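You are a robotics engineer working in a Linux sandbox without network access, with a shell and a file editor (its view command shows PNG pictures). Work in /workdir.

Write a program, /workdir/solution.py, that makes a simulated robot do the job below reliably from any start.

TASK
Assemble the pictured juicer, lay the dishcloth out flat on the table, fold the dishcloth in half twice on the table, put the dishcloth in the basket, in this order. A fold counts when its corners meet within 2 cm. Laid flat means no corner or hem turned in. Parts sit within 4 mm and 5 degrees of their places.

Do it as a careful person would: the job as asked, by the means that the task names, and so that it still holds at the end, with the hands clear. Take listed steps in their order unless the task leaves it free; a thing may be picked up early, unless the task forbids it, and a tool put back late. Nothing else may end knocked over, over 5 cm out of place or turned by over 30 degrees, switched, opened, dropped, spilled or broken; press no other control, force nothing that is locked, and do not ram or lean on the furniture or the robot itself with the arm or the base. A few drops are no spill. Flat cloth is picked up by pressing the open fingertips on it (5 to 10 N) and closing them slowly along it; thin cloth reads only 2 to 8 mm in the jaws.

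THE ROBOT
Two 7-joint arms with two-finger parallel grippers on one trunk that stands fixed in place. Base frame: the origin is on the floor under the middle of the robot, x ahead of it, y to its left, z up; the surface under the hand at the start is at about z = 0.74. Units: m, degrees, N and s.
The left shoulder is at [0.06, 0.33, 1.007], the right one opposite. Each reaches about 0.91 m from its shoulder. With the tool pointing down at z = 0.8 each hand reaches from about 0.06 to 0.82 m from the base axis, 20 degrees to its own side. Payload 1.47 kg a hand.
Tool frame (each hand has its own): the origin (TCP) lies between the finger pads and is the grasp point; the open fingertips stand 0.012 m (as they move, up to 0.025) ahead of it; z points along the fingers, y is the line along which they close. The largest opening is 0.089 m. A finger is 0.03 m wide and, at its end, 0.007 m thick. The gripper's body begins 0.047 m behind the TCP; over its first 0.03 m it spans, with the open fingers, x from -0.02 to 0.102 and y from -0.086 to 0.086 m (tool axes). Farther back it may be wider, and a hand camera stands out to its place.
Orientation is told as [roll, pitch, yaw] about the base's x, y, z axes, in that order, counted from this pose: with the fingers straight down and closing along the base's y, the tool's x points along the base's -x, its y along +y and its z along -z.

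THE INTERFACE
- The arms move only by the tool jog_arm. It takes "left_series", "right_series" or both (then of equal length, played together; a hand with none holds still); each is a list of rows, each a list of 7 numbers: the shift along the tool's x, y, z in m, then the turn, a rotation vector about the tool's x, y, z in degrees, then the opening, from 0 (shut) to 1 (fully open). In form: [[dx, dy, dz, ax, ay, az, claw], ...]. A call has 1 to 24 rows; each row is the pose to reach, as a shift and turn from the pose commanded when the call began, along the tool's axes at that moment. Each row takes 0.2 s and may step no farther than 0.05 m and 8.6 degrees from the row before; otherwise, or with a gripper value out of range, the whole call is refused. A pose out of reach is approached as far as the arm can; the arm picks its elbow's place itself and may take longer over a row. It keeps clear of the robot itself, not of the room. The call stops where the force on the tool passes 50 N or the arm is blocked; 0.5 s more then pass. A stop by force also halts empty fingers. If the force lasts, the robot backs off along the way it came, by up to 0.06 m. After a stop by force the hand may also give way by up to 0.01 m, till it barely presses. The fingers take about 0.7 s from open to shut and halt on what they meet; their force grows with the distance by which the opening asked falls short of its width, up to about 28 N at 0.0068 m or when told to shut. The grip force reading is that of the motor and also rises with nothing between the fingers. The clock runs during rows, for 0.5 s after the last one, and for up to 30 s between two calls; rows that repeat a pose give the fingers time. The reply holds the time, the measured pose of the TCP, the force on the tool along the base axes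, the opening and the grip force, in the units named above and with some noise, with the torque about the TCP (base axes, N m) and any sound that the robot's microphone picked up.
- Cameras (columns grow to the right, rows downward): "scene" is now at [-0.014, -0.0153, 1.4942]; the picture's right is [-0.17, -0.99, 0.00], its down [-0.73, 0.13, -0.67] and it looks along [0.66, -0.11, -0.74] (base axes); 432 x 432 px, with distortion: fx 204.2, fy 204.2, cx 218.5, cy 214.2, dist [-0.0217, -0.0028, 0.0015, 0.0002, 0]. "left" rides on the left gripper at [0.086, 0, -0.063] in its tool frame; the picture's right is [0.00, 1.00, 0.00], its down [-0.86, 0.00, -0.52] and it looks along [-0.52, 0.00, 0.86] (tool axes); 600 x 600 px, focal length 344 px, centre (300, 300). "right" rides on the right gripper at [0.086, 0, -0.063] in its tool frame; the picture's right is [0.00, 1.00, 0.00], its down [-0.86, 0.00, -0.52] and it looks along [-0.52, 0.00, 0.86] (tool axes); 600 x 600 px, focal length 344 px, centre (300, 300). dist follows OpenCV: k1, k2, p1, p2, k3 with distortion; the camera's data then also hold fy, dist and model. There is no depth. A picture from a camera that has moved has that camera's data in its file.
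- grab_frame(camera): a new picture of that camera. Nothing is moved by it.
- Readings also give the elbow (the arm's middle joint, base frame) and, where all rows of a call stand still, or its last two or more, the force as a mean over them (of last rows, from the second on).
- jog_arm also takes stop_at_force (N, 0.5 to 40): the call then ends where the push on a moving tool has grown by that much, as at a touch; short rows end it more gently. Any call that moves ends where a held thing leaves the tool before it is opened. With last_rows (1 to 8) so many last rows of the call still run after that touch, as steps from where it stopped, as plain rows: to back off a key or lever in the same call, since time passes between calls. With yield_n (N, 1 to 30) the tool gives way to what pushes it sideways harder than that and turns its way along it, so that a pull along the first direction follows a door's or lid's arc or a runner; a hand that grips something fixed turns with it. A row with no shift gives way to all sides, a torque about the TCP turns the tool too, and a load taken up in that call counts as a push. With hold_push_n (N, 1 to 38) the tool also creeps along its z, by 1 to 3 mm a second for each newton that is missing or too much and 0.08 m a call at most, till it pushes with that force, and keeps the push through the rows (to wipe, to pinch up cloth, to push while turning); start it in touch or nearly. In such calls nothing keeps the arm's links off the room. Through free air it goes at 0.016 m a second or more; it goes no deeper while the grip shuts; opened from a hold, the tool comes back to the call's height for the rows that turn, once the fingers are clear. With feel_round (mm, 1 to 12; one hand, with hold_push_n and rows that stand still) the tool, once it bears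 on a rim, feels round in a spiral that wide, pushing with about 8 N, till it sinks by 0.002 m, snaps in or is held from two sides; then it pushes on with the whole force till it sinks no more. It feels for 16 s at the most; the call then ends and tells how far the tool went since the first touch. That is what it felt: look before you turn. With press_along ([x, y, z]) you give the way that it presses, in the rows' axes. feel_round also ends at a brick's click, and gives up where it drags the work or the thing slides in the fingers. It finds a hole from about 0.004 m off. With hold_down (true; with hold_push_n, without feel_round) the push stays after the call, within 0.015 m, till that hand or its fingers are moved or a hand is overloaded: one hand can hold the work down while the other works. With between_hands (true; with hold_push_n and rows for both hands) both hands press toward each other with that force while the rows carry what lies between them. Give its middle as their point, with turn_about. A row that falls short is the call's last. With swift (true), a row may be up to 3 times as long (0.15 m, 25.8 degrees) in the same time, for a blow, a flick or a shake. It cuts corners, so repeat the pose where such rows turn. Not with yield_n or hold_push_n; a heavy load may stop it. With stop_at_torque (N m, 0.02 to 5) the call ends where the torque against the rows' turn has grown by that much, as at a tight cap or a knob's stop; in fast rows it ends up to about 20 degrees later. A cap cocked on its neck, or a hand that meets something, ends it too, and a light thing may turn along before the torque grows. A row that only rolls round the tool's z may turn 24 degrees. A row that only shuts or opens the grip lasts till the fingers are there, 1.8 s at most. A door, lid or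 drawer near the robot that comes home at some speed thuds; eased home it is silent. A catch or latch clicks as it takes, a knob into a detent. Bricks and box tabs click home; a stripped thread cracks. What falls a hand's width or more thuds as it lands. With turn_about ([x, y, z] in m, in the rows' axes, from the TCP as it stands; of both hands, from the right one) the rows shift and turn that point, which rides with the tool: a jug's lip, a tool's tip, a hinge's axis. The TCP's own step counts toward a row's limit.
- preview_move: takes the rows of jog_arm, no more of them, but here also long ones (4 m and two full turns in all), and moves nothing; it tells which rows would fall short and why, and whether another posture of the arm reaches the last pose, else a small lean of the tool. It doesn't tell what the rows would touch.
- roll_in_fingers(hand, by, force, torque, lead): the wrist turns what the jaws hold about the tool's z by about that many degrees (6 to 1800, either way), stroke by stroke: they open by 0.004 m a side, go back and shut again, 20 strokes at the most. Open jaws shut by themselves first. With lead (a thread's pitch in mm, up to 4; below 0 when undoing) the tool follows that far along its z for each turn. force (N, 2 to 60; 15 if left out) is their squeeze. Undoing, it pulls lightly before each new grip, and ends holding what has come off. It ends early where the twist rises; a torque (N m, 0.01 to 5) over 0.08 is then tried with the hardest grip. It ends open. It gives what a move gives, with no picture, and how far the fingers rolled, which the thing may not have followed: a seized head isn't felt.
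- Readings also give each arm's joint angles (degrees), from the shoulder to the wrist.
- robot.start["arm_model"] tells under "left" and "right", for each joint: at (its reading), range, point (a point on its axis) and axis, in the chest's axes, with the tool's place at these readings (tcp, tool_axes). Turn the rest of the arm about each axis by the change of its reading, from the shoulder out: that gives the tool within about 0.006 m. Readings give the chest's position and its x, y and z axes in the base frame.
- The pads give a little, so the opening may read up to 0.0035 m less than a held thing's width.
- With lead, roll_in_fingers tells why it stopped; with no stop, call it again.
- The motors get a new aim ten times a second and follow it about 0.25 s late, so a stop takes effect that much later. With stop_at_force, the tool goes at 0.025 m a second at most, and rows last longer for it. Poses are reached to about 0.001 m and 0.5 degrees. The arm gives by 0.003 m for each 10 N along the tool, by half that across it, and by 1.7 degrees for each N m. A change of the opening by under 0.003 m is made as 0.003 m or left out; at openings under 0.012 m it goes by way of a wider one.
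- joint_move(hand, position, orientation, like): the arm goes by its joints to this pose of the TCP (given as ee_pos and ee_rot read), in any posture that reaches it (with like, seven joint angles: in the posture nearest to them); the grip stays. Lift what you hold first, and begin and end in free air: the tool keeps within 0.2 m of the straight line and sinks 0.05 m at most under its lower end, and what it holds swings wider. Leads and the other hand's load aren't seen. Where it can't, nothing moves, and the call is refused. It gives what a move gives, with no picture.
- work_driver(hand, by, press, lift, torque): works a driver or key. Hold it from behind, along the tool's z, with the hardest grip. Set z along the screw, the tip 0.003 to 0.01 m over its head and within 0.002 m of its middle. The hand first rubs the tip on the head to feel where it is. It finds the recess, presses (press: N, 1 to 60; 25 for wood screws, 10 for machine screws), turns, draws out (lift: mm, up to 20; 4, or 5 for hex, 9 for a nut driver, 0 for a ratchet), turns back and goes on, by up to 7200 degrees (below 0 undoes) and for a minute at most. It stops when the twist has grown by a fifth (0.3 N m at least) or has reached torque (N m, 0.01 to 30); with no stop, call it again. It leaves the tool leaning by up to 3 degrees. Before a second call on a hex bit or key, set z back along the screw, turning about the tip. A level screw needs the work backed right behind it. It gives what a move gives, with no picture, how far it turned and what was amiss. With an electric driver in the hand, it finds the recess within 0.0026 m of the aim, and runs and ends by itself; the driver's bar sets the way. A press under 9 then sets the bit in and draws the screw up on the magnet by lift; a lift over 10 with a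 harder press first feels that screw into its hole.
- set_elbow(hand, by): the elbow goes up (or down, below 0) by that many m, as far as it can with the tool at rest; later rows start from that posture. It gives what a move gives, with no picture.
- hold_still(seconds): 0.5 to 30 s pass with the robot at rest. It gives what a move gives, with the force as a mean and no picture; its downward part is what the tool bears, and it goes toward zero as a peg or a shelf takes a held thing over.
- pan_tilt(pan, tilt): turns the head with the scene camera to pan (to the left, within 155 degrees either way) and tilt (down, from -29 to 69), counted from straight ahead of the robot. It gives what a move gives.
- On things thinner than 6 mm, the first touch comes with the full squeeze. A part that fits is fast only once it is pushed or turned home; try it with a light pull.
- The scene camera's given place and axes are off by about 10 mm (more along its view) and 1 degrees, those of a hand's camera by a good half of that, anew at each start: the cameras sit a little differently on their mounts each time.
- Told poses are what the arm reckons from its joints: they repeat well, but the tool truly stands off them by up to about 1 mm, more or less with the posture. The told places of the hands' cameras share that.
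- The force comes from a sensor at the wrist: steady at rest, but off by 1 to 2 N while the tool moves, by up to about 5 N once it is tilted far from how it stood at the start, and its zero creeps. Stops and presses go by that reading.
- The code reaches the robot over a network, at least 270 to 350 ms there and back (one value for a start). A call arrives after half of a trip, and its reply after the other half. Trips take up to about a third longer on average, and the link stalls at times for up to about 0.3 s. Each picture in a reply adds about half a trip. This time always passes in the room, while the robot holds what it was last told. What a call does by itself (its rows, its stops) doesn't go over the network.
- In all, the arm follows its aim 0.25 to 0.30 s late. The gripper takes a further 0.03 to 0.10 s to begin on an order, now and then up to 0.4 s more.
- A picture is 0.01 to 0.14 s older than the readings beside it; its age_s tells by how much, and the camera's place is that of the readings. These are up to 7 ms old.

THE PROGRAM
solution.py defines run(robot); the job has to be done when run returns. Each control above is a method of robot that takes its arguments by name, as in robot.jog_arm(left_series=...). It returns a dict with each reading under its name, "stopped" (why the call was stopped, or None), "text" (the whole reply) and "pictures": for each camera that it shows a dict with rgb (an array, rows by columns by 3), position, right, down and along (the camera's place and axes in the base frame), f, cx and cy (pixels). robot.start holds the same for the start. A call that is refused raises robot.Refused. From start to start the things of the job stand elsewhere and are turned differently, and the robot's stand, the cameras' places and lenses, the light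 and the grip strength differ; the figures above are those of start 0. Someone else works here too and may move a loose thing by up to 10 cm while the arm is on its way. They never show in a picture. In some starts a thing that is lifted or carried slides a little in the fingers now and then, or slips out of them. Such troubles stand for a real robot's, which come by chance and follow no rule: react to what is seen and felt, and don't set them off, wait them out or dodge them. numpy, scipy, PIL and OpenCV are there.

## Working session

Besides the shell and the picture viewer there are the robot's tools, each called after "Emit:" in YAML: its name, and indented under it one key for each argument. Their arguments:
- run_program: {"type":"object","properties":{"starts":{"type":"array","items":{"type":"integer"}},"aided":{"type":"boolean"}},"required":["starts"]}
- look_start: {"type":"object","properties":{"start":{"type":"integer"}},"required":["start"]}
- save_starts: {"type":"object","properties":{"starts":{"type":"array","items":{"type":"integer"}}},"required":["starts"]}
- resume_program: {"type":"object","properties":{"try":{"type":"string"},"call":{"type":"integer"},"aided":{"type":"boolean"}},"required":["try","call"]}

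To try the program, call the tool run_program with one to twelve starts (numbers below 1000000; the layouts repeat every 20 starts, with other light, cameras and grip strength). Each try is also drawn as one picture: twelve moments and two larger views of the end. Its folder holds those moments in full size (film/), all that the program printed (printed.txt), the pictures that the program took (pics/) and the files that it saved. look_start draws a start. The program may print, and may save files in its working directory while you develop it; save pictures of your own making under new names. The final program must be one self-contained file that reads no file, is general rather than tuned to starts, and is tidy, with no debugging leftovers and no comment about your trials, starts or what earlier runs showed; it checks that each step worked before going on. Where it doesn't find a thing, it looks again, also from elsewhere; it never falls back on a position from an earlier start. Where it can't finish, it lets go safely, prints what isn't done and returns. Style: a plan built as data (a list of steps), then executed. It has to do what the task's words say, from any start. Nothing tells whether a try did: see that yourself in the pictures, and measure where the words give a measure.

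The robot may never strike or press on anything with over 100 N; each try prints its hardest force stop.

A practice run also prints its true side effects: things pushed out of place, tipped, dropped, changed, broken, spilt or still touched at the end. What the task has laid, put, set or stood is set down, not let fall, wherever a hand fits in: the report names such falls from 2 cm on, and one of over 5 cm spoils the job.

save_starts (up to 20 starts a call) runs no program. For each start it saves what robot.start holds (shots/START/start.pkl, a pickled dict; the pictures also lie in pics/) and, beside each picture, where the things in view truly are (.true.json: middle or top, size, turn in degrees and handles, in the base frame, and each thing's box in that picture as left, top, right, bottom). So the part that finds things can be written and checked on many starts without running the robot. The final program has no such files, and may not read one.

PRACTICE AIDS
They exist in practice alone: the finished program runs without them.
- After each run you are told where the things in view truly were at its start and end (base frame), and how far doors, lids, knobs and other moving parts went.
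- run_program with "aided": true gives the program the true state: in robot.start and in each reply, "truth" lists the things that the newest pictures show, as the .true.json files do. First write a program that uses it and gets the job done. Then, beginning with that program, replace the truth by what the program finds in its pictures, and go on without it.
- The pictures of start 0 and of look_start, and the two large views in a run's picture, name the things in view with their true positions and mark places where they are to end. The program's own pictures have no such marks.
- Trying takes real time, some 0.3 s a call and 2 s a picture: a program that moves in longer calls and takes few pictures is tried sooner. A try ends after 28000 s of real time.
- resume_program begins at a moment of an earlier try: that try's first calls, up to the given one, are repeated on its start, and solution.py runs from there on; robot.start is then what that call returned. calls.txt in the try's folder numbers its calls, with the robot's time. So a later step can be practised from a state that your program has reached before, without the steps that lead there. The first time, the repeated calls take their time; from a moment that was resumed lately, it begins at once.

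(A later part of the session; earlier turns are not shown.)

Emit:
run_program:
  starts: [29,31,21]
  aided: true

```text
start 29: the program ran to its end; ended at 24 s after 13 calls; force stops 0; side effects: none; picture: runs/012_start29/film.png
truly, at the start (base frame, m): juicer stand middle [0.294, 0.15, 0.754], turned 10.0 degrees; juice cup middle [0.473, 0.539, 0.781], turned 5.0 degrees; pip strainer middle [0.297, 0.548, 0.757], turned -95.0 degrees; pulp sieve middle [0.498, 0.203, 0.753], turned -2.0 degrees; lemon cone middle [0.35, 0.424, 0.771], turned -95.0 degrees; dust dome middle [0.465, 0.394, 0.778], turned -95.0 degrees; lime cone middle [0.286, 0.381, 0.761], turned -95.0 degrees; dome grip middle [0.257, 0.448, 0.755], turned -95.0 degrees; dishcloth middle [0.376, -0.181, 0.755], its own corners [[0.505, -0.172, 0.741], [0.451, -0.308, 0.741], [0.265, -0.155, 0.741], [0.333, -0.008, 0.741]], 42% lying open; table top [0.585, 0.365, 0.74], turned 90.0 degrees; linen tray top [0.695, -0.234, 0.745], turned -62.0 degrees; draining tray middle [0.379, 0.473, 0.746], turned -95.0 degrees; leaflet middle [0.713, 0.235, 0.873], turned -91.0 degrees
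truly, at the end (base frame, m): juicer stand middle [0.294, 0.15, 0.754], turned 10.0 degrees; juice cup middle [0.473, 0.539, 0.781], turned 5.0 degrees; pip strainer middle [0.297, 0.548, 0.757], turned -95.0 degrees; pulp sieve middle [0.498, 0.203, 0.753], turned -2.0 degrees; lemon cone middle [0.35, 0.424, 0.771], turned -95.0 degrees; dust dome middle [0.465, 0.394, 0.778], turned -95.0 degrees; lime cone middle [0.286, 0.381, 0.761], turned -95.0 degrees; dome grip middle [0.257, 0.448, 0.755], turned -95.0 degrees; dishcloth middle [0.376, -0.181, 0.755], its own corners [[0.505, -0.172, 0.741], [0.451, -0.308, 0.741], [0.265, -0.155, 0.741], [0.333, -0.008, 0.741]], 42% lying open; table top [0.585, 0.365, 0.74], turned 90.0 degrees; linen tray top [0.695, -0.234, 0.745], turned -62.0 degrees; leaflet middle [0.713, 0.235, 0.873], turned -91.0 degrees
TypeError: can't multiply sequence by non-int of type 'numpy.bool'

start 31: the program ran to its end; ended at 21 s after 13 calls; force stops 0; side effects: none; picture: runs/012_start31/film.png
truly, at the start (base frame, m): juicer stand middle [0.308, -0.037, 0.754], turned -59.0 degrees; juice cup middle [0.465, 0.34, 0.781], turned 11.0 degrees; pip strainer middle [0.289, 0.33, 0.757], turned -89.0 degrees; pulp sieve middle [0.478, -0.001, 0.753], turned -6.0 degrees; lemon cone middle [0.355, 0.212, 0.771], turned -89.0 degrees; dust dome middle [0.473, 0.195, 0.778], turned -89.0 degrees; lime cone middle [0.296, 0.162, 0.761], turned -89.0 degrees; dome grip middle [0.26, 0.225, 0.755], turned -89.0 degrees; dishcloth middle [0.39, -0.387, 0.757], its own corners [[0.493, -0.309, 0.741], [0.507, -0.481, 0.741], [0.284, -0.439, 0.742], [0.269, -0.26, 0.741]], 41% lying open; table top [0.585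, 0.165, 0.74], turned 90.0 degrees; linen tray top [0.706, -0.408, 0.745], turned -86.0 degrees; draining tray middle [0.379, 0.264, 0.746], turned -89.0 degrees; basket middle [0.706, -0.408, 0.76], turned -86.0 degrees; leaflet middle [0.717, -0.022, 0.873], turned -93.0 degrees
truly, at the end (base frame, m): juicer stand middle [0.308, -0.037, 0.754], turned -59.0 degrees; juice cup middle [0.465, 0.34, 0.781], turned 11.0 degrees; pip strainer middle [0.289, 0.33, 0.757], turned -89.0 degrees; pulp sieve middle [0.478, -0.001, 0.753], turned -6.0 degrees; lemon cone middle [0.355, 0.212, 0.771], turned -89.0 degrees; dust dome middle [0.473, 0.195, 0.778], turned -89.0 degrees; lime cone middle [0.296, 0.162, 0.761], turned -89.0 degrees; dome grip middle [0.26, 0.225, 0.755], turned -89.0 degrees; dishcloth middle [0.39, -0.387, 0.757], its own corners [[0.493, -0.309, 0.741], [0.507, -0.481, 0.741], [0.284, -0.439, 0.742], [0.269, -0.26, 0.741]], 41% lying open; table top [0.585, 0.165, 0.74], turned 90.0 degrees; linen tray top [0.706, -0.408, 0.745], turned -86.0 degrees; draining tray middle [0.379, 0.264, 0.746], turned -89.0 degrees; leaflet middle [0.717, -0.022, 0.873], turned -93.0 degrees
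TypeError: can't multiply sequence by non-int of type 'numpy.bool'

start 21: the program ran to its end; ended at 23 s after 13 calls; force stops 0; side effects: none; picture: runs/012_start21/film.png
truly, at the start (base frame, m): juicer stand middle [0.459, 0.149, 0.754], turned 21.0 degrees; juice cup middle [0.63, 0.479, 0.781], turned 11.0 degrees; pip strainer middle [0.454, 0.47, 0.757], turned -89.0 degrees; pulp sieve middle [0.651, 0.135, 0.753], turned 15.0 degrees; lemon cone middle [0.52, 0.352, 0.771], turned -89.0 degrees; dust dome middle [0.638, 0.334, 0.778], turned -89.0 degrees; lime cone middle [0.461, 0.302, 0.761], turned -89.0 degrees; dome grip middle [0.425, 0.365, 0.755], turned -89.0 degrees; dishcloth middle [0.515, -0.263, 0.755], its own corners [[0.676, -0.249, 0.741], [0.618, -0.372, 0.741], [0.367, -0.291, 0.741], [0.464, -0.093, 0.741]], 44% lying open; table top [0.735, 0.315, 0.74], turned 90.0 degrees; linen tray top [0.839, -0.284, 0.745], turned -103.0 degrees; draining tray middle [0.544, 0.404, 0.746], turned -89.0 degrees
truly, at the end (base frame, m): juicer stand middle [0.459, 0.149, 0.754], turned 21.0 degrees; juice cup middle [0.63, 0.479, 0.781], turned 11.0 degrees; pip strainer middle [0.454, 0.47, 0.757], turned -89.0 degrees; pulp sieve middle [0.651, 0.135, 0.753], turned 15.0 degrees; lemon cone middle [0.52, 0.352, 0.771], turned -89.0 degrees; dust dome middle [0.638, 0.334, 0.778], turned -89.0 degrees; lime cone middle [0.461, 0.302, 0.761], turned -89.0 degrees; dome grip middle [0.425, 0.365, 0.755], turned -89.0 degrees; dishcloth middle [0.515, -0.263, 0.755], its own corners [[0.676, -0.249, 0.741], [0.618, -0.372, 0.741], [0.367, -0.291, 0.741], [0.464, -0.093, 0.741]], 44% lying open; table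 top [0.735, 0.315, 0.74], turned 90.0 degrees; linen tray top [0.839, -0.284, 0.745], turned -103.0 degrees; draining tray middle [0.544, 0.404, 0.746], turned -89.0 degrees
TypeError: can't multiply sequence by non-int of type 'numpy.bool'
```

```bash
cd /workdir && ls -la . src dev runs && cat src/a_base.py
```

```text
.:
total 88
drwxr-xr-x  9 agent agent  4096 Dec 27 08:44 .
drwxr-xr-x 22 root  root   4096 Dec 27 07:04 ..
drwxr-xr-x  3 agent agent  4096 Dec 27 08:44 dev
drwxr-xr-x  2 agent agent  4096 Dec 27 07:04 pics
drwxr-xr-x 29 agent agent  4096 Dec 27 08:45 runs
drwxr-xr-x 22 agent agent  4096 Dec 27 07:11 shots
-rw-r--r--  1 agent agent 45827 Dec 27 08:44 solution.py
drwxr-xr-x  2 agent agent  4096 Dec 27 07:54 src
drwxr-xr-x  3 agent agent  4096 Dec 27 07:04 start0
drwxr-xr-x  2 agent agent  4096 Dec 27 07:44 v

dev:
total 112
drwxr-xr-x 3 agent agent 4096 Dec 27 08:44 .
drwxr-xr-x 9 agent agent 4096 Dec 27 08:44 ..
-rwxr-xr-x 1 agent agent  290 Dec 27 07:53 build.sh
drwxr-xr-x 2 agent agent 4096 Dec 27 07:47 cache
-rw-r--r-- 1 agent agent 2870 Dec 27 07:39 cal.py
-rw-r--r-- 1 agent agent 2035 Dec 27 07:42 col.py
-rw-r--r-- 1 agent agent  552 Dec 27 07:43 crop.py
-rw-r--r-- 1 agent agent  362 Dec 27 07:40 data.py
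-rw-r--r-- 1 agent agent 2217 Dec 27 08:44 env.py
-rw-r--r-- 1 agent agent 3138 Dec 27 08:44 hook.py
-rw-r--r-- 1 agent agent  824 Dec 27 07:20 k1.py
-rw-r--r-- 1 agent agent 7352 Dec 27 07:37 lib0.py
-rw-r--r-- 1 agent agent 1187 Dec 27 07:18 mont.py
-rw-r--r-- 1 agent agent   61 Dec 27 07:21 pr.sh
-rw-r--r-- 1 agent agent 2149 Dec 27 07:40 prof.py
-rw-r--r-- 1 agent agent  922 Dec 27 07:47 prof2.py
-rw-r--r-- 1 agent agent 1739 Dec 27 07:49 prof3.py
-rwxr-xr-x 1 agent agent  407 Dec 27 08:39 sec.sh
-rw-r--r-- 1 agent agent  267 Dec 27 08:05 t2.py
-rw-r--r-- 1 agent agent  786 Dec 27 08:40 t_cal.py
-rw-r--r-- 1 agent agent 1150 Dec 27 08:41 t_cal2.py
-rw-r--r-- 1 agent agent  993 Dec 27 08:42 t_cal3.py
-rw-r--r-- 1 agent agent 1440 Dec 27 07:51 t_find.py
-rw-r--r-- 1 agent agent  321 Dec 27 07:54 t_ik.py
-rw-r--r-- 1 agent agent  263 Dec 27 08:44 t_sup.py
-rw-r--r-- 1 agent agent 3823 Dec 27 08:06 x1.py
-rw-r--r-- 1 agent agent  611 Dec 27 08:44 x2.py

runs:
total 116
drwxr-xr-x 29 agent agent 4096 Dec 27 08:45 .
drwxr-xr-x  9 agent agent 4096 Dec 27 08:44 ..
drwxr-xr-x  3 agent agent 4096 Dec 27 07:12 002_start2
drwxr-xr-x  4 agent agent 4096 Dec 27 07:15 003_start0
drwxr-xr-x  4 agent agent 4096 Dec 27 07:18 004_start9
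drwxr-xr-x  4 agent agent 4096 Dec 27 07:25 005_start9
drwxr-xr-x  4 agent agent 4096 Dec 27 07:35 006_start9
drwxr-xr-x  4 agent agent 4096 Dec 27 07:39 007_start0
drwxr-xr-x  4 agent agent 4096 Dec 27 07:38 007_start14
drwxr-xr-x  4 agent agent 4096 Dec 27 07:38 007_start16
drwxr-xr-x  4 agent agent 4096 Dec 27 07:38 007_start3
drwxr-xr-x  4 agent agent 4096 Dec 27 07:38 007_start5
drwxr-xr-x  4 agent agent 4096 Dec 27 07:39 007_start7
drwxr-xr-x  4 agent agent 4096 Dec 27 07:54 008_start3
drwxr-xr-x  4 agent agent 4096 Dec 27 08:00 009_start3
drwxr-xr-x  4 agent agent 4096 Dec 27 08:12 010_start3
drwxr-xr-x  4 agent agent 4096 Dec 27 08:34 011_start20
drwxr-xr-x  4 agent agent 4096 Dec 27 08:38 011_start21
drwxr-xr-x  4 agent agent 4096 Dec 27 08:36 011_start22
drwxr-xr-x  4 agent agent 4096 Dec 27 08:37 011_start24
drwxr-xr-x  4 agent agent 4096 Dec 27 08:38 011_start26
drwxr-xr-x  4 agent agent 4096 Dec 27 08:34 011_start28
drwxr-xr-x  4 agent agent 4096 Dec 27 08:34 011_start29
drwxr-xr-x  4 agent agent 4096 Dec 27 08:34 011_start31
drwxr-xr-x  4 agent agent 4096 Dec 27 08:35 011_start34
drwxr-xr-x  4 agent agent 4096 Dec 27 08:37 011_start36
drwxr-xr-x  4 agent agent 4096 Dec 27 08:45 012_start21
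drwxr-xr-x  4 agent agent 4096 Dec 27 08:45 012_start29
drwxr-xr-x  4 agent agent 4096 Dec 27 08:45 012_start31

src:
total 52
drwxr-xr-x 2 agent agent  4096 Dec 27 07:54 .
drwxr-xr-x 9 agent agent  4096 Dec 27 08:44 ..
-rw-r--r-- 1 agent agent 19913 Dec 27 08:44 a_base.py
-rw-r--r-- 1 agent agent  7650 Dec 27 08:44 b_parts.py
-rw-r--r-- 1 agent agent 14515 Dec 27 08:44 c_juicer.py
"""Assemble the juicer, spread the dishcloth, fold it twice and lay it in the basket.

Lengths are in metres and angles in degrees, in the base frame.  A tool pose is the
vector [x, y, z, lean_x, lean_y, yaw]: the fingers point down, turned by yaw, and then
lean toward the level direction (lean_x, lean_y) by that vector's length.
"""
import itertools
import math
from dataclasses import dataclass, replace
from functools import cached_property

import cv2
import numpy as np
from scipy.optimize import least_squares, minimize
from scipy.spatial.transform import Rotation

TABLE = 0.74
HIGH = 1.12
FULL_OPENING = 0.0888
HANDS = ("left", "right")
UP = np.array([0.0, 0.0, 1.0])
FINGERS_DOWN = np.diag([-1.0, 1.0, -1.0])
CAMERA_PLACE = np.array([0.086, 0.0, -0.063])
CAMERA_PITCH = 31.1


class Trouble(Exception):
    """A step has not worked."""


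# ---------------------------------------------------------------- geometry

def length(vector):
    return float(np.linalg.norm(vector))


def unit(vector):
    return np.asarray(vector, float) / (length(vector) + 1e-12)


def toward(angle):
    return np.array([math.cos(math.radians(angle)), math.sin(math.radians(angle))])


def bearing(vector):
    return math.degrees(math.atan2(vector[1], vector[0]))


def wrap(angle, span=360.0):
    return (angle + span / 2) % span - span / 2


def turn(vector):
    return Rotation.from_rotvec(np.radians(vector)).as_matrix()


def pose(xy, z, yaw, lean=(0.0, 0.0)):
    return np.array([xy[0], xy[1], z, lean[0], lean[1], yaw], float)


def shifted(start, xy=(0.0, 0.0), z=0.0):
    return start + pose(xy, z, 0.0)


def at_height(start, z):
    return shifted(start, z=z - start[2])


def axes_of(tool):
    """The tool's x, y and z as columns."""
    return turn([tool[4], -tool[3], 0.0]) @ turn(UP * tool[5]) @ FINGERS_DOWN


def pose_of(position, axes):
    lean = unit(axes[:2, 2]) * math.degrees(math.acos(np.clip(-axes[2, 2], -1, 1)))
    upright = turn([-lean[1], lean[0], 0.0]) @ axes
    return pose(position, position[2], bearing(-upright[:, 0]), lean)


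def tip_ahead(opening):
    """How far the fingertips stand ahead of the tool's origin."""
    return float(np.interp(opening, [0, 0.036, 0.058, 0.075, FULL_OPENING],
                           [0.0257, 0.025, 0.0215, 0.017, 0.012]))


def tips_at(xy, z, yaw, lean=(0.0, 0.0), opening=0.0):
    """The tool pose that puts the middle between the fingertips at this place."""
    tool = pose(xy, z, yaw, lean)
    tool[:3] -= tip_ahead(opening) * axes_of(tool)[:, 2]
    return tool


def viewpoint(target, distance, yaw, slant=0.0):
    """The tool pose whose camera looks at a point, this far slanted from the vertical."""
    tool = pose(target, target[2], yaw, toward(yaw) * (slant - CAMERA_PITCH))
    sight = np.array([-toward(CAMERA_PITCH)[1], 0.0, toward(CAMERA_PITCH)[0]])
    tool[:3] -= axes_of(tool) @ (CAMERA_PLACE + distance * sight)
    return tool


# ---------------------------------------------------------------- pictures

def ramp(value, low, high):
    return np.clip((value - low) / (high - low), 0, 1)


class View:
    """A picture, with its camera's place corrected by the fitted mount."""

    def __init__(self, picture, mount=np.zeros(6), cast=(0.0, 0.0)):
        told = np.column_stack([picture["right"], picture["down"], picture["along"]])
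        self.place = picture["position"] + told @ mount[:3]
        self.axes = told @ turn(mount[3:])
        self.focal = np.array([picture["f"], picture.get("fy", picture["f"])])
        self.centre = np.array([picture["cx"], picture["cy"]]) - 0.5
        self.rgb = np.ascontiguousarray(picture["rgb"])
        self.cast = cast
        if picture.get("dist") is not None:
            lens = np.diag([*self.focal, 1.0])
            lens[:2, 2] = self.centre
            self.rgb = cv2.undistort(self.rgb, lens, np.array(picture["dist"], float))

    def pixels(self, points):
        seen = (points - self.place) @ self.axes
        return seen[..., :2] / np.maximum(seen[..., 2:], 1e-3) * self.focal + self.centre

    def rays(self, pixels):
        flat = (np.asarray(pixels, float) - self.centre) / self.focal
        return np.concatenate([flat, np.ones_like(flat[..., :1])], -1) @ self.axes.T

    def sample(self, image, points):
        """The values of an image of this view where the points appear, zero outside."""
        pixels = self.pixels(points).astype(np.float32)
        values = cv2.remap(image, pixels.reshape(-1, *pixels.shape[-2:]), None, cv2.INTER_LINEAR)
        return values.reshape(pixels.shape[:-1] + image.shape[2:])

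    @cached_property
    def light(self):
        return np.log(cv2.GaussianBlur(self.rgb.astype(np.float32), (0, 0), 0.8) + 6)

    @cached_property
    def edges(self):
        return edge_field(self.light, 0.04)

    @cached_property
    def unhidden(self):
        """One where the room shows, zero on the black fingers and the gripper's body."""
        dark = (self.light.max(2) < 3.75) & (self.tint[0] < 0.25)
        dark[:350] = False
        dark[-60:] = True
        return 1 - cv2.dilate(dark.astype(np.float32), np.ones((9, 9)))

    @cached_property
    def tint(self):
        """Red over green and green over blue, as logarithms, without the colour cast."""
        red, green, blue = cv2.split(self.light)
        return red - green - self.cast[0], green - blue - self.cast[1]

    @cached_property
    def colours(self):
        """For each colour, how surely each pixel has it."""
        warm, gold = self.tint
        lit = ramp(self.light.max(2), 3.3, 3.7)
        ranges = {
            "green": ramp(warm, 0.05, -0.08) * ramp(gold, 0.2, 0.35),
            "yellow": ramp(warm, 0.0, 0.08) * ramp(gold - 1.43 * warm, 0.25, 0.5),
            "orange": ramp(warm, 0.5, 0.62) * ramp(gold - 0.5 * warm, -0.1, 0.05),
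            "pale": ramp(np.hypot(warm - 0.08, gold - 0.14), 0.3, 0.2),
            "wood": ramp(np.hypot(warm - 0.4, gold - 0.57), 0.3, 0.2),
        }
        return {name: (share * lit).astype(np.float32) for name, share in ranges.items()}


def edge_field(light, faint):
    """Cosine and sine of twice the edges' normal angle, weighted by their distinctness."""
    gx = cv2.Sobel(light, cv2.CV_32F, 1, 0, scale=0.125)
    gy = cv2.Sobel(light, cv2.CV_32F, 0, 1, scale=0.125)
    xx, yy, xy = (gx * gx).sum(2), (gy * gy).sum(2), (gx * gy).sum(2)
    size = np.sqrt(xx + yy) + 1e-6
    return np.dstack([xx - yy, 2 * xy]) / (size * (size + faint))[..., None]


def colour_cast(pictures):
    """How far the camera shifts the tint of the wooden top."""
    tints = np.concatenate([np.dstack(View(picture).tint)[:360:4, ::4].reshape(-1, 2) for picture in pictures])
    wood = tints[(tints[:, 0] > 0.18) & (tints[:, 0] < 0.6) & (tints[:, 1] > 0.32)]
    return tuple(float(shift) for shift in np.median(wood, 0) - (0.42, 0.6))


def fit_mount(pictures):
    """The shift and turn of a hand's camera that make the rays of common features meet."""
    views = [View(picture) for picture in pictures]
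    sift, features = cv2.SIFT_create(nfeatures=1500, contrastThreshold=0.02), []
    for view in views:
        grey = cv2.cvtColor(view.rgb, cv2.COLOR_RGB2GRAY)
        lit = cv2.erode((cv2.blur(grey, (5, 5)) > 30).astype(np.uint8), np.ones((9, 9), np.uint8))
        keys, marks = sift.detectAndCompute(grey, lit)
        if len(keys) > 10:
            rays = view.rays(np.array([key.pt for key in keys]) - 0.25) @ view.axes
            features.append((view, rays, np.sqrt(marks / marks.sum(1, keepdims=True))))
    pairs = [((a[0].place, b[0].place), (a[0].axes, b[0].axes), (a[1][m.queryIdx], b[1][m.trainIdx]))
             for a, b in itertools.combinations(features, 2)
             for m, second in cv2.BFMatcher().knnMatch(a[2], b[2], k=2)
             if m.distance < 0.8 * second.distance]
    if len(pairs) < 60:
        raise Trouble("the camera shows too little to be calibrated")
    places, axes, rays = (np.array(column) for column in zip(*pairs))

    def meet(mount):
        origin = places + axes @ mount[:3]
        way = np.einsum("npab,npb->npa", axes @ turn(mount[3:]), rays)
        base, normal = origin[:, 1] - origin[:, 0], np.cross(way[:, 0], way[:, 1])
        size = np.linalg.norm(normal, axis=1) + 1e-9
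        depth = (np.cross(base, way[:, 1]) * normal).sum(1) / size ** 2
        return (base * normal).sum(1) / size, origin[:, 0, 2] + depth * way[:, 0, 2], size

    mount, spread = np.zeros(6), np.array([0.005] * 3 + [0.6] * 3)
    for gate in (0.025, 0.008, 0.003, 0.0015):
        miss, height, size = meet(mount)
        good = (abs(miss) < gate) & (height > TABLE - 0.04) & (height < TABLE + 0.3) & (size > 0.05)
        mount = least_squares(lambda m: np.r_[meet(m)[0][good], 0.0005 * m / spread], mount,
                              loss="soft_l1", f_scale=gate / 4, x_scale=spread).x
    return mount


class Map:
    """A level grid of points; rows run along x and columns along y."""

    def __init__(self, centre, half, step):
        self.step = step
        self.origin = np.asarray(centre[:2], float) - half
        counts = np.ceil(2 * np.broadcast_to(half, 2) / step).astype(int) + 1
        self.xy = self.origin + step * np.moveaxis(np.indices(counts), 0, -1)

    def of(self, view, image, z):
        return view.sample(image, np.dstack([self.xy, np.full(self.xy.shape[:2], z)]))

    def peak(self, image):
        return self.xy[np.unravel_index(np.argmax(image), image.shape)]


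# ---------------------------------------------------------------- the robot

class Arm:
    """The kinematics of one arm."""

    def __init__(self, start, hand):
        model = start["arm_model"][hand]
        chest, origin = np.array(start["chest axes"]).T, np.array(start["chest position"])
        self.sign = 1 if hand == "left" else -1
        self.angles = np.array(model["at"], float)
        self.low, self.high = np.array(model["range"], float).T
        self.points = np.array(model["point"]) @ chest.T + origin
        self.hinges = np.array([unit(chest @ axis) for axis in model["axis"]])
        self.tcp = chest @ model["tcp"] + origin
        self.axes = Rotation.from_matrix(chest @ np.array(model["tool_axes"]).T).as_matrix()

    def heading(self, xy):
        return bearing(np.asarray(xy[:2]) - self.points[0, :2])

    def roll(self, tool):
        """How far the wrist is rolled from the middle of its range."""
        return wrap(tool[5] - self.heading(tool) - 180)

    def arc(self, start, end):
        """Poses that lead round the shoulder from one pose to another."""
        shoulder, ends = self.points[0, :2], []
        for tool in (start, end):
            ends.append([length(tool[:2] - shoulder), self.heading(tool), *tool[2:5], self.roll(tool)])
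        count = 1 + int(abs(ends[1][1] - ends[0][1]) / 25)
        return [pose(shoulder + radius * toward(heading), z, heading + 180 + roll, lean)
                for radius, heading, z, *lean, roll in np.linspace(*ends, count + 1)[1:]]

    def solve(self, tool, margin=2.0):
        """Joint angles with the elbow up for a pose, or None if it is out of reach."""
        angles = np.array([-self.sign * self.heading(tool), 10, 0, 110, 0, 60,
                           np.clip(self.sign * self.roll(tool), -165, 165)], float)
        wanted = axes_of(tool)
        for count in range(70):
            axes, shift, points, hinges = np.eye(3), np.zeros(3), [], []
            for point, hinge, step in zip(self.points, self.hinges,
                                          turn(self.hinges * (angles - self.angles)[:, None])):
                points.append(axes @ point + shift)
                hinges.append(axes @ hinge)
                axes = axes @ step
                shift = points[-1] - axes @ point
            tcp = axes @ self.tcp + shift
            twist = Rotation.from_matrix(wanted @ (axes @ self.axes).T).as_rotvec()
            miss = np.r_[tool[:3] - tcp, 0.3 * twist]
            if count > 12 and length(miss) < 5e-4:
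                return angles
            jacobian = np.vstack([np.cross(hinges, tcp - np.array(points)).T, 0.3 * np.array(hinges).T])
            inverse = jacobian.T @ np.linalg.inv(jacobian @ jacobian.T + 4e-4 * np.eye(6))
            change = np.degrees(inverse @ miss)
            if count < 40:
                change -= (np.eye(7) - inverse @ jacobian) @ (angles * [0, 0, 0.3, 0, 0.1, 0, 0])
            change *= min(1, 17 / (abs(change).max() + 1e-9))
            angles = np.clip(angles + change, self.low + margin, self.high - margin)
        return None


class Body:
    """The robot, moved by poses in the base frame."""

    def __init__(self, robot):
        self.robot, self.reading = robot, robot.start
        self.arms = {hand: Arm(robot.start, hand) for hand in HANDS}
        self.opening = {hand: self.width(hand) for hand in HANDS}
        self.aim = {hand: self.tool(hand) for hand in HANDS}
        self.cameras = {}

    def tool(self, hand):
        """The measured pose, with its yaw counted along the wrist's range."""
        arm = self.arms[hand]
        axes = Rotation.from_euler("xyz", self.reading[hand + "_ee_rot"], degrees=True).as_matrix()
        tool = pose_of(np.array(self.reading[hand + "_ee_pos"], float), axes @ FINGERS_DOWN)
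        rough = arm.heading(tool) + 180 + arm.sign * self.reading[hand + "_joint angles"][6]
        tool[5] = rough + wrap(tool[5] - rough)
        return tool

    def width(self, hand):
        return self.reading[hand + "_grip_width"]

    def force(self, hand):
        return np.array(self.reading.get(hand + "_mean force", self.reading[hand + "_wrist_force"]))

    def heard_click(self):
        return any(sound in str(self.reading.get("heard")) for sound in ("snap", "click"))

    def reaches(self, hand, *tools):
        arm = self.arms[hand]
        return all(abs(arm.roll(tool)) < 165 and arm.solve(tool, 5.0) is not None for tool in tools)

    def rows(self, ways, step):
        """Cut the ways into rows that the hands play together."""
        rows = {hand: [np.r_[self.aim[hand], self.opening[hand]]] for hand in ways}
        for goals in zip(*ways.values()):
            spans = {}
            for hand, goal in zip(ways, goals):
                arm, last = self.arms[hand], rows[hand][-1]
                span = np.r_[goal, last[6]][:7] - last
                span[5] = wrap(span[5])
                if abs(span[5]) > 20:
                    span[5] = arm.heading(goal) + 180 + arm.roll(goal) - last[5]
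                spans[hand] = span
            count = max(math.ceil(max(length(span[:3]) / step, (length(span[3:5]) + abs(span[5])) / 8.4, 1))
                        for span in spans.values())
            for hand, span in spans.items():
                rows[hand] += list(np.linspace(rows[hand][-1], rows[hand][-1] + span, count + 1)[1:])
        return {hand: series[1:] for hand, series in rows.items()}

    def follow(self, ways, step=0.04, wait=0, **options):
        """Lead the hands through equally many poses each; tell whether they were stopped.

        A seventh number in a pose is the opening to reach with it.
        """
        rows = {hand: series + series[-1:] * wait for hand, series in self.rows(ways, step).items()}
        for first in range(0, max(map(len, rows.values())), 24):
            series = {}
            for hand in ways:
                base, axes = self.aim[hand], axes_of(self.aim[hand])
                series[hand + "_series"] = [
                    [*((row[:3] - base[:3]) @ axes).tolist(),
                     *Rotation.from_matrix(axes.T @ axes_of(row)).as_rotvec(degrees=True).tolist(),
                     float(np.clip(row[6] / FULL_OPENING, 0, 1))] for row in rows[hand][first:first + 24]]
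            self.reading = self.robot.jog_arm(**series, **options)
            for hand in ways:
                self.note_end(hand, rows[hand][first:first + 24], options)
            if self.halted():
                break
        return self.halted()

    def halted(self):
        return bool(self.reading["stopped"]) or "out of reach" in self.reading["text"]

    def note_end(self, hand, rows, options=()):
        """Keep track of the commanded pose, which the next call's rows count from."""
        tool, end = self.tool(hand), rows[-1].copy()
        if self.halted():
            way = np.array([np.r_[self.aim[hand], self.opening[hand]], *rows])
            way = np.linspace(way[:-1], way[1:], 50, axis=1).reshape(-1, 7)[::-1]
            end = way[np.argmin(np.linalg.norm((way[:, :6] - tool) * [1, 1, 1, 0.001, 0.001, 0.001], axis=1))]
        unloaded = tool[:3] - 0.0003 * self.force(hand) * (length(self.force(hand)) > 3)
        if "feel_round" in options:
            end[:3] = unloaded
        elif "hold_push_n" in options:
            along = axes_of(end)[:, 2]
            end[:3] += along * (along @ (unloaded - end[:3]))
        if length(end[:3] - unloaded) > 0.004 or length(end[3:6] - tool[3:]) > 3:
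            end[:6] = np.r_[unloaded, tool[3:]]
        self.aim[hand], self.opening[hand] = end[:6], end[6]

    def move(self, hand, *goals, **options):
        return self.follow({hand: goals}, **options)

    def settle(self, hand, goal):
        """Go to a pose in free air and take up what is left of the miss."""
        self.move(hand, goal, wait=1)
        for _ in range(2):
            miss = self.tool(hand)[:3] - goal[:3]
            if length(miss) < 0.0009:
                break
            self.aim[hand][:3] += 0.7 * miss
            self.move(hand, goal, wait=1)

    def grip(self, hand, opening, rows=1):
        openings = np.linspace(self.opening[hand], opening, rows + 1)[1:]
        self.move(hand, *(np.r_[self.aim[hand], each] for each in openings), wait=2)

    def rise(self, hand, z=HIGH):
        tool = self.aim[hand]
        if tool[2] < z - 0.01:
            arm = self.arms[hand]
            goal = at_height(tool, z)
            for _ in range(8):
                if arm.solve(goal) is not None:
                    break
                goal = shifted(goal, -0.03 * toward(arm.heading(goal)))
            self.move(hand, at_height(tool, min(z, tool[2] + 0.05)), goal)

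    def swing(self, hand, goal):
        """Go by the joints, high above the table, into the posture with the elbow up."""
        self.rise(hand, min(HIGH, goal[2]))
        angles = self.arms[hand].solve(goal)
        if angles is None:
            raise Trouble(f"the {hand} hand cannot reach a pose")
        told = Rotation.from_matrix(axes_of(goal) @ FINGERS_DOWN).as_euler("xyz", degrees=True)
        try:
            self.reading = self.robot.joint_move(hand=hand, position=goal[:3].tolist(),
                                                 orientation=told.tolist(), like=angles.tolist())
        except self.robot.Refused:
            self.move(hand, goal)
        else:
            self.aim[hand] = self.tool(hand)
            self.note_end(hand, [np.r_[goal[:5], self.aim[hand][5] + wrap(goal[5] - self.aim[hand][5]),
                                       self.opening[hand]]])

    def park(self, hand):
        self.swing(hand, pose((0.3, 0.55 * self.arms[hand].sign), HIGH, 180))

    def picture(self, camera):
        return self.robot.grab_frame(camera=camera)["pictures"][camera]

    def look(self, hand):
        return View(self.picture(hand), *self.cameras[hand])

    def survey(self, hand, viewpoints):
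        """Pictures from several poses; the first survey also calibrates the camera."""
        pictures = []
        for tool in viewpoints:
            self.swing(hand, tool)
            if self.opening[hand] < FULL_OPENING - 0.004:
                self.grip(hand, FULL_OPENING)
            pictures.append(self.picture(hand))
        if hand not in self.cameras:
            self.cameras[hand] = fit_mount(pictures), colour_cast(pictures)
        return [View(picture, *self.cameras[hand]) for picture in pictures]
```

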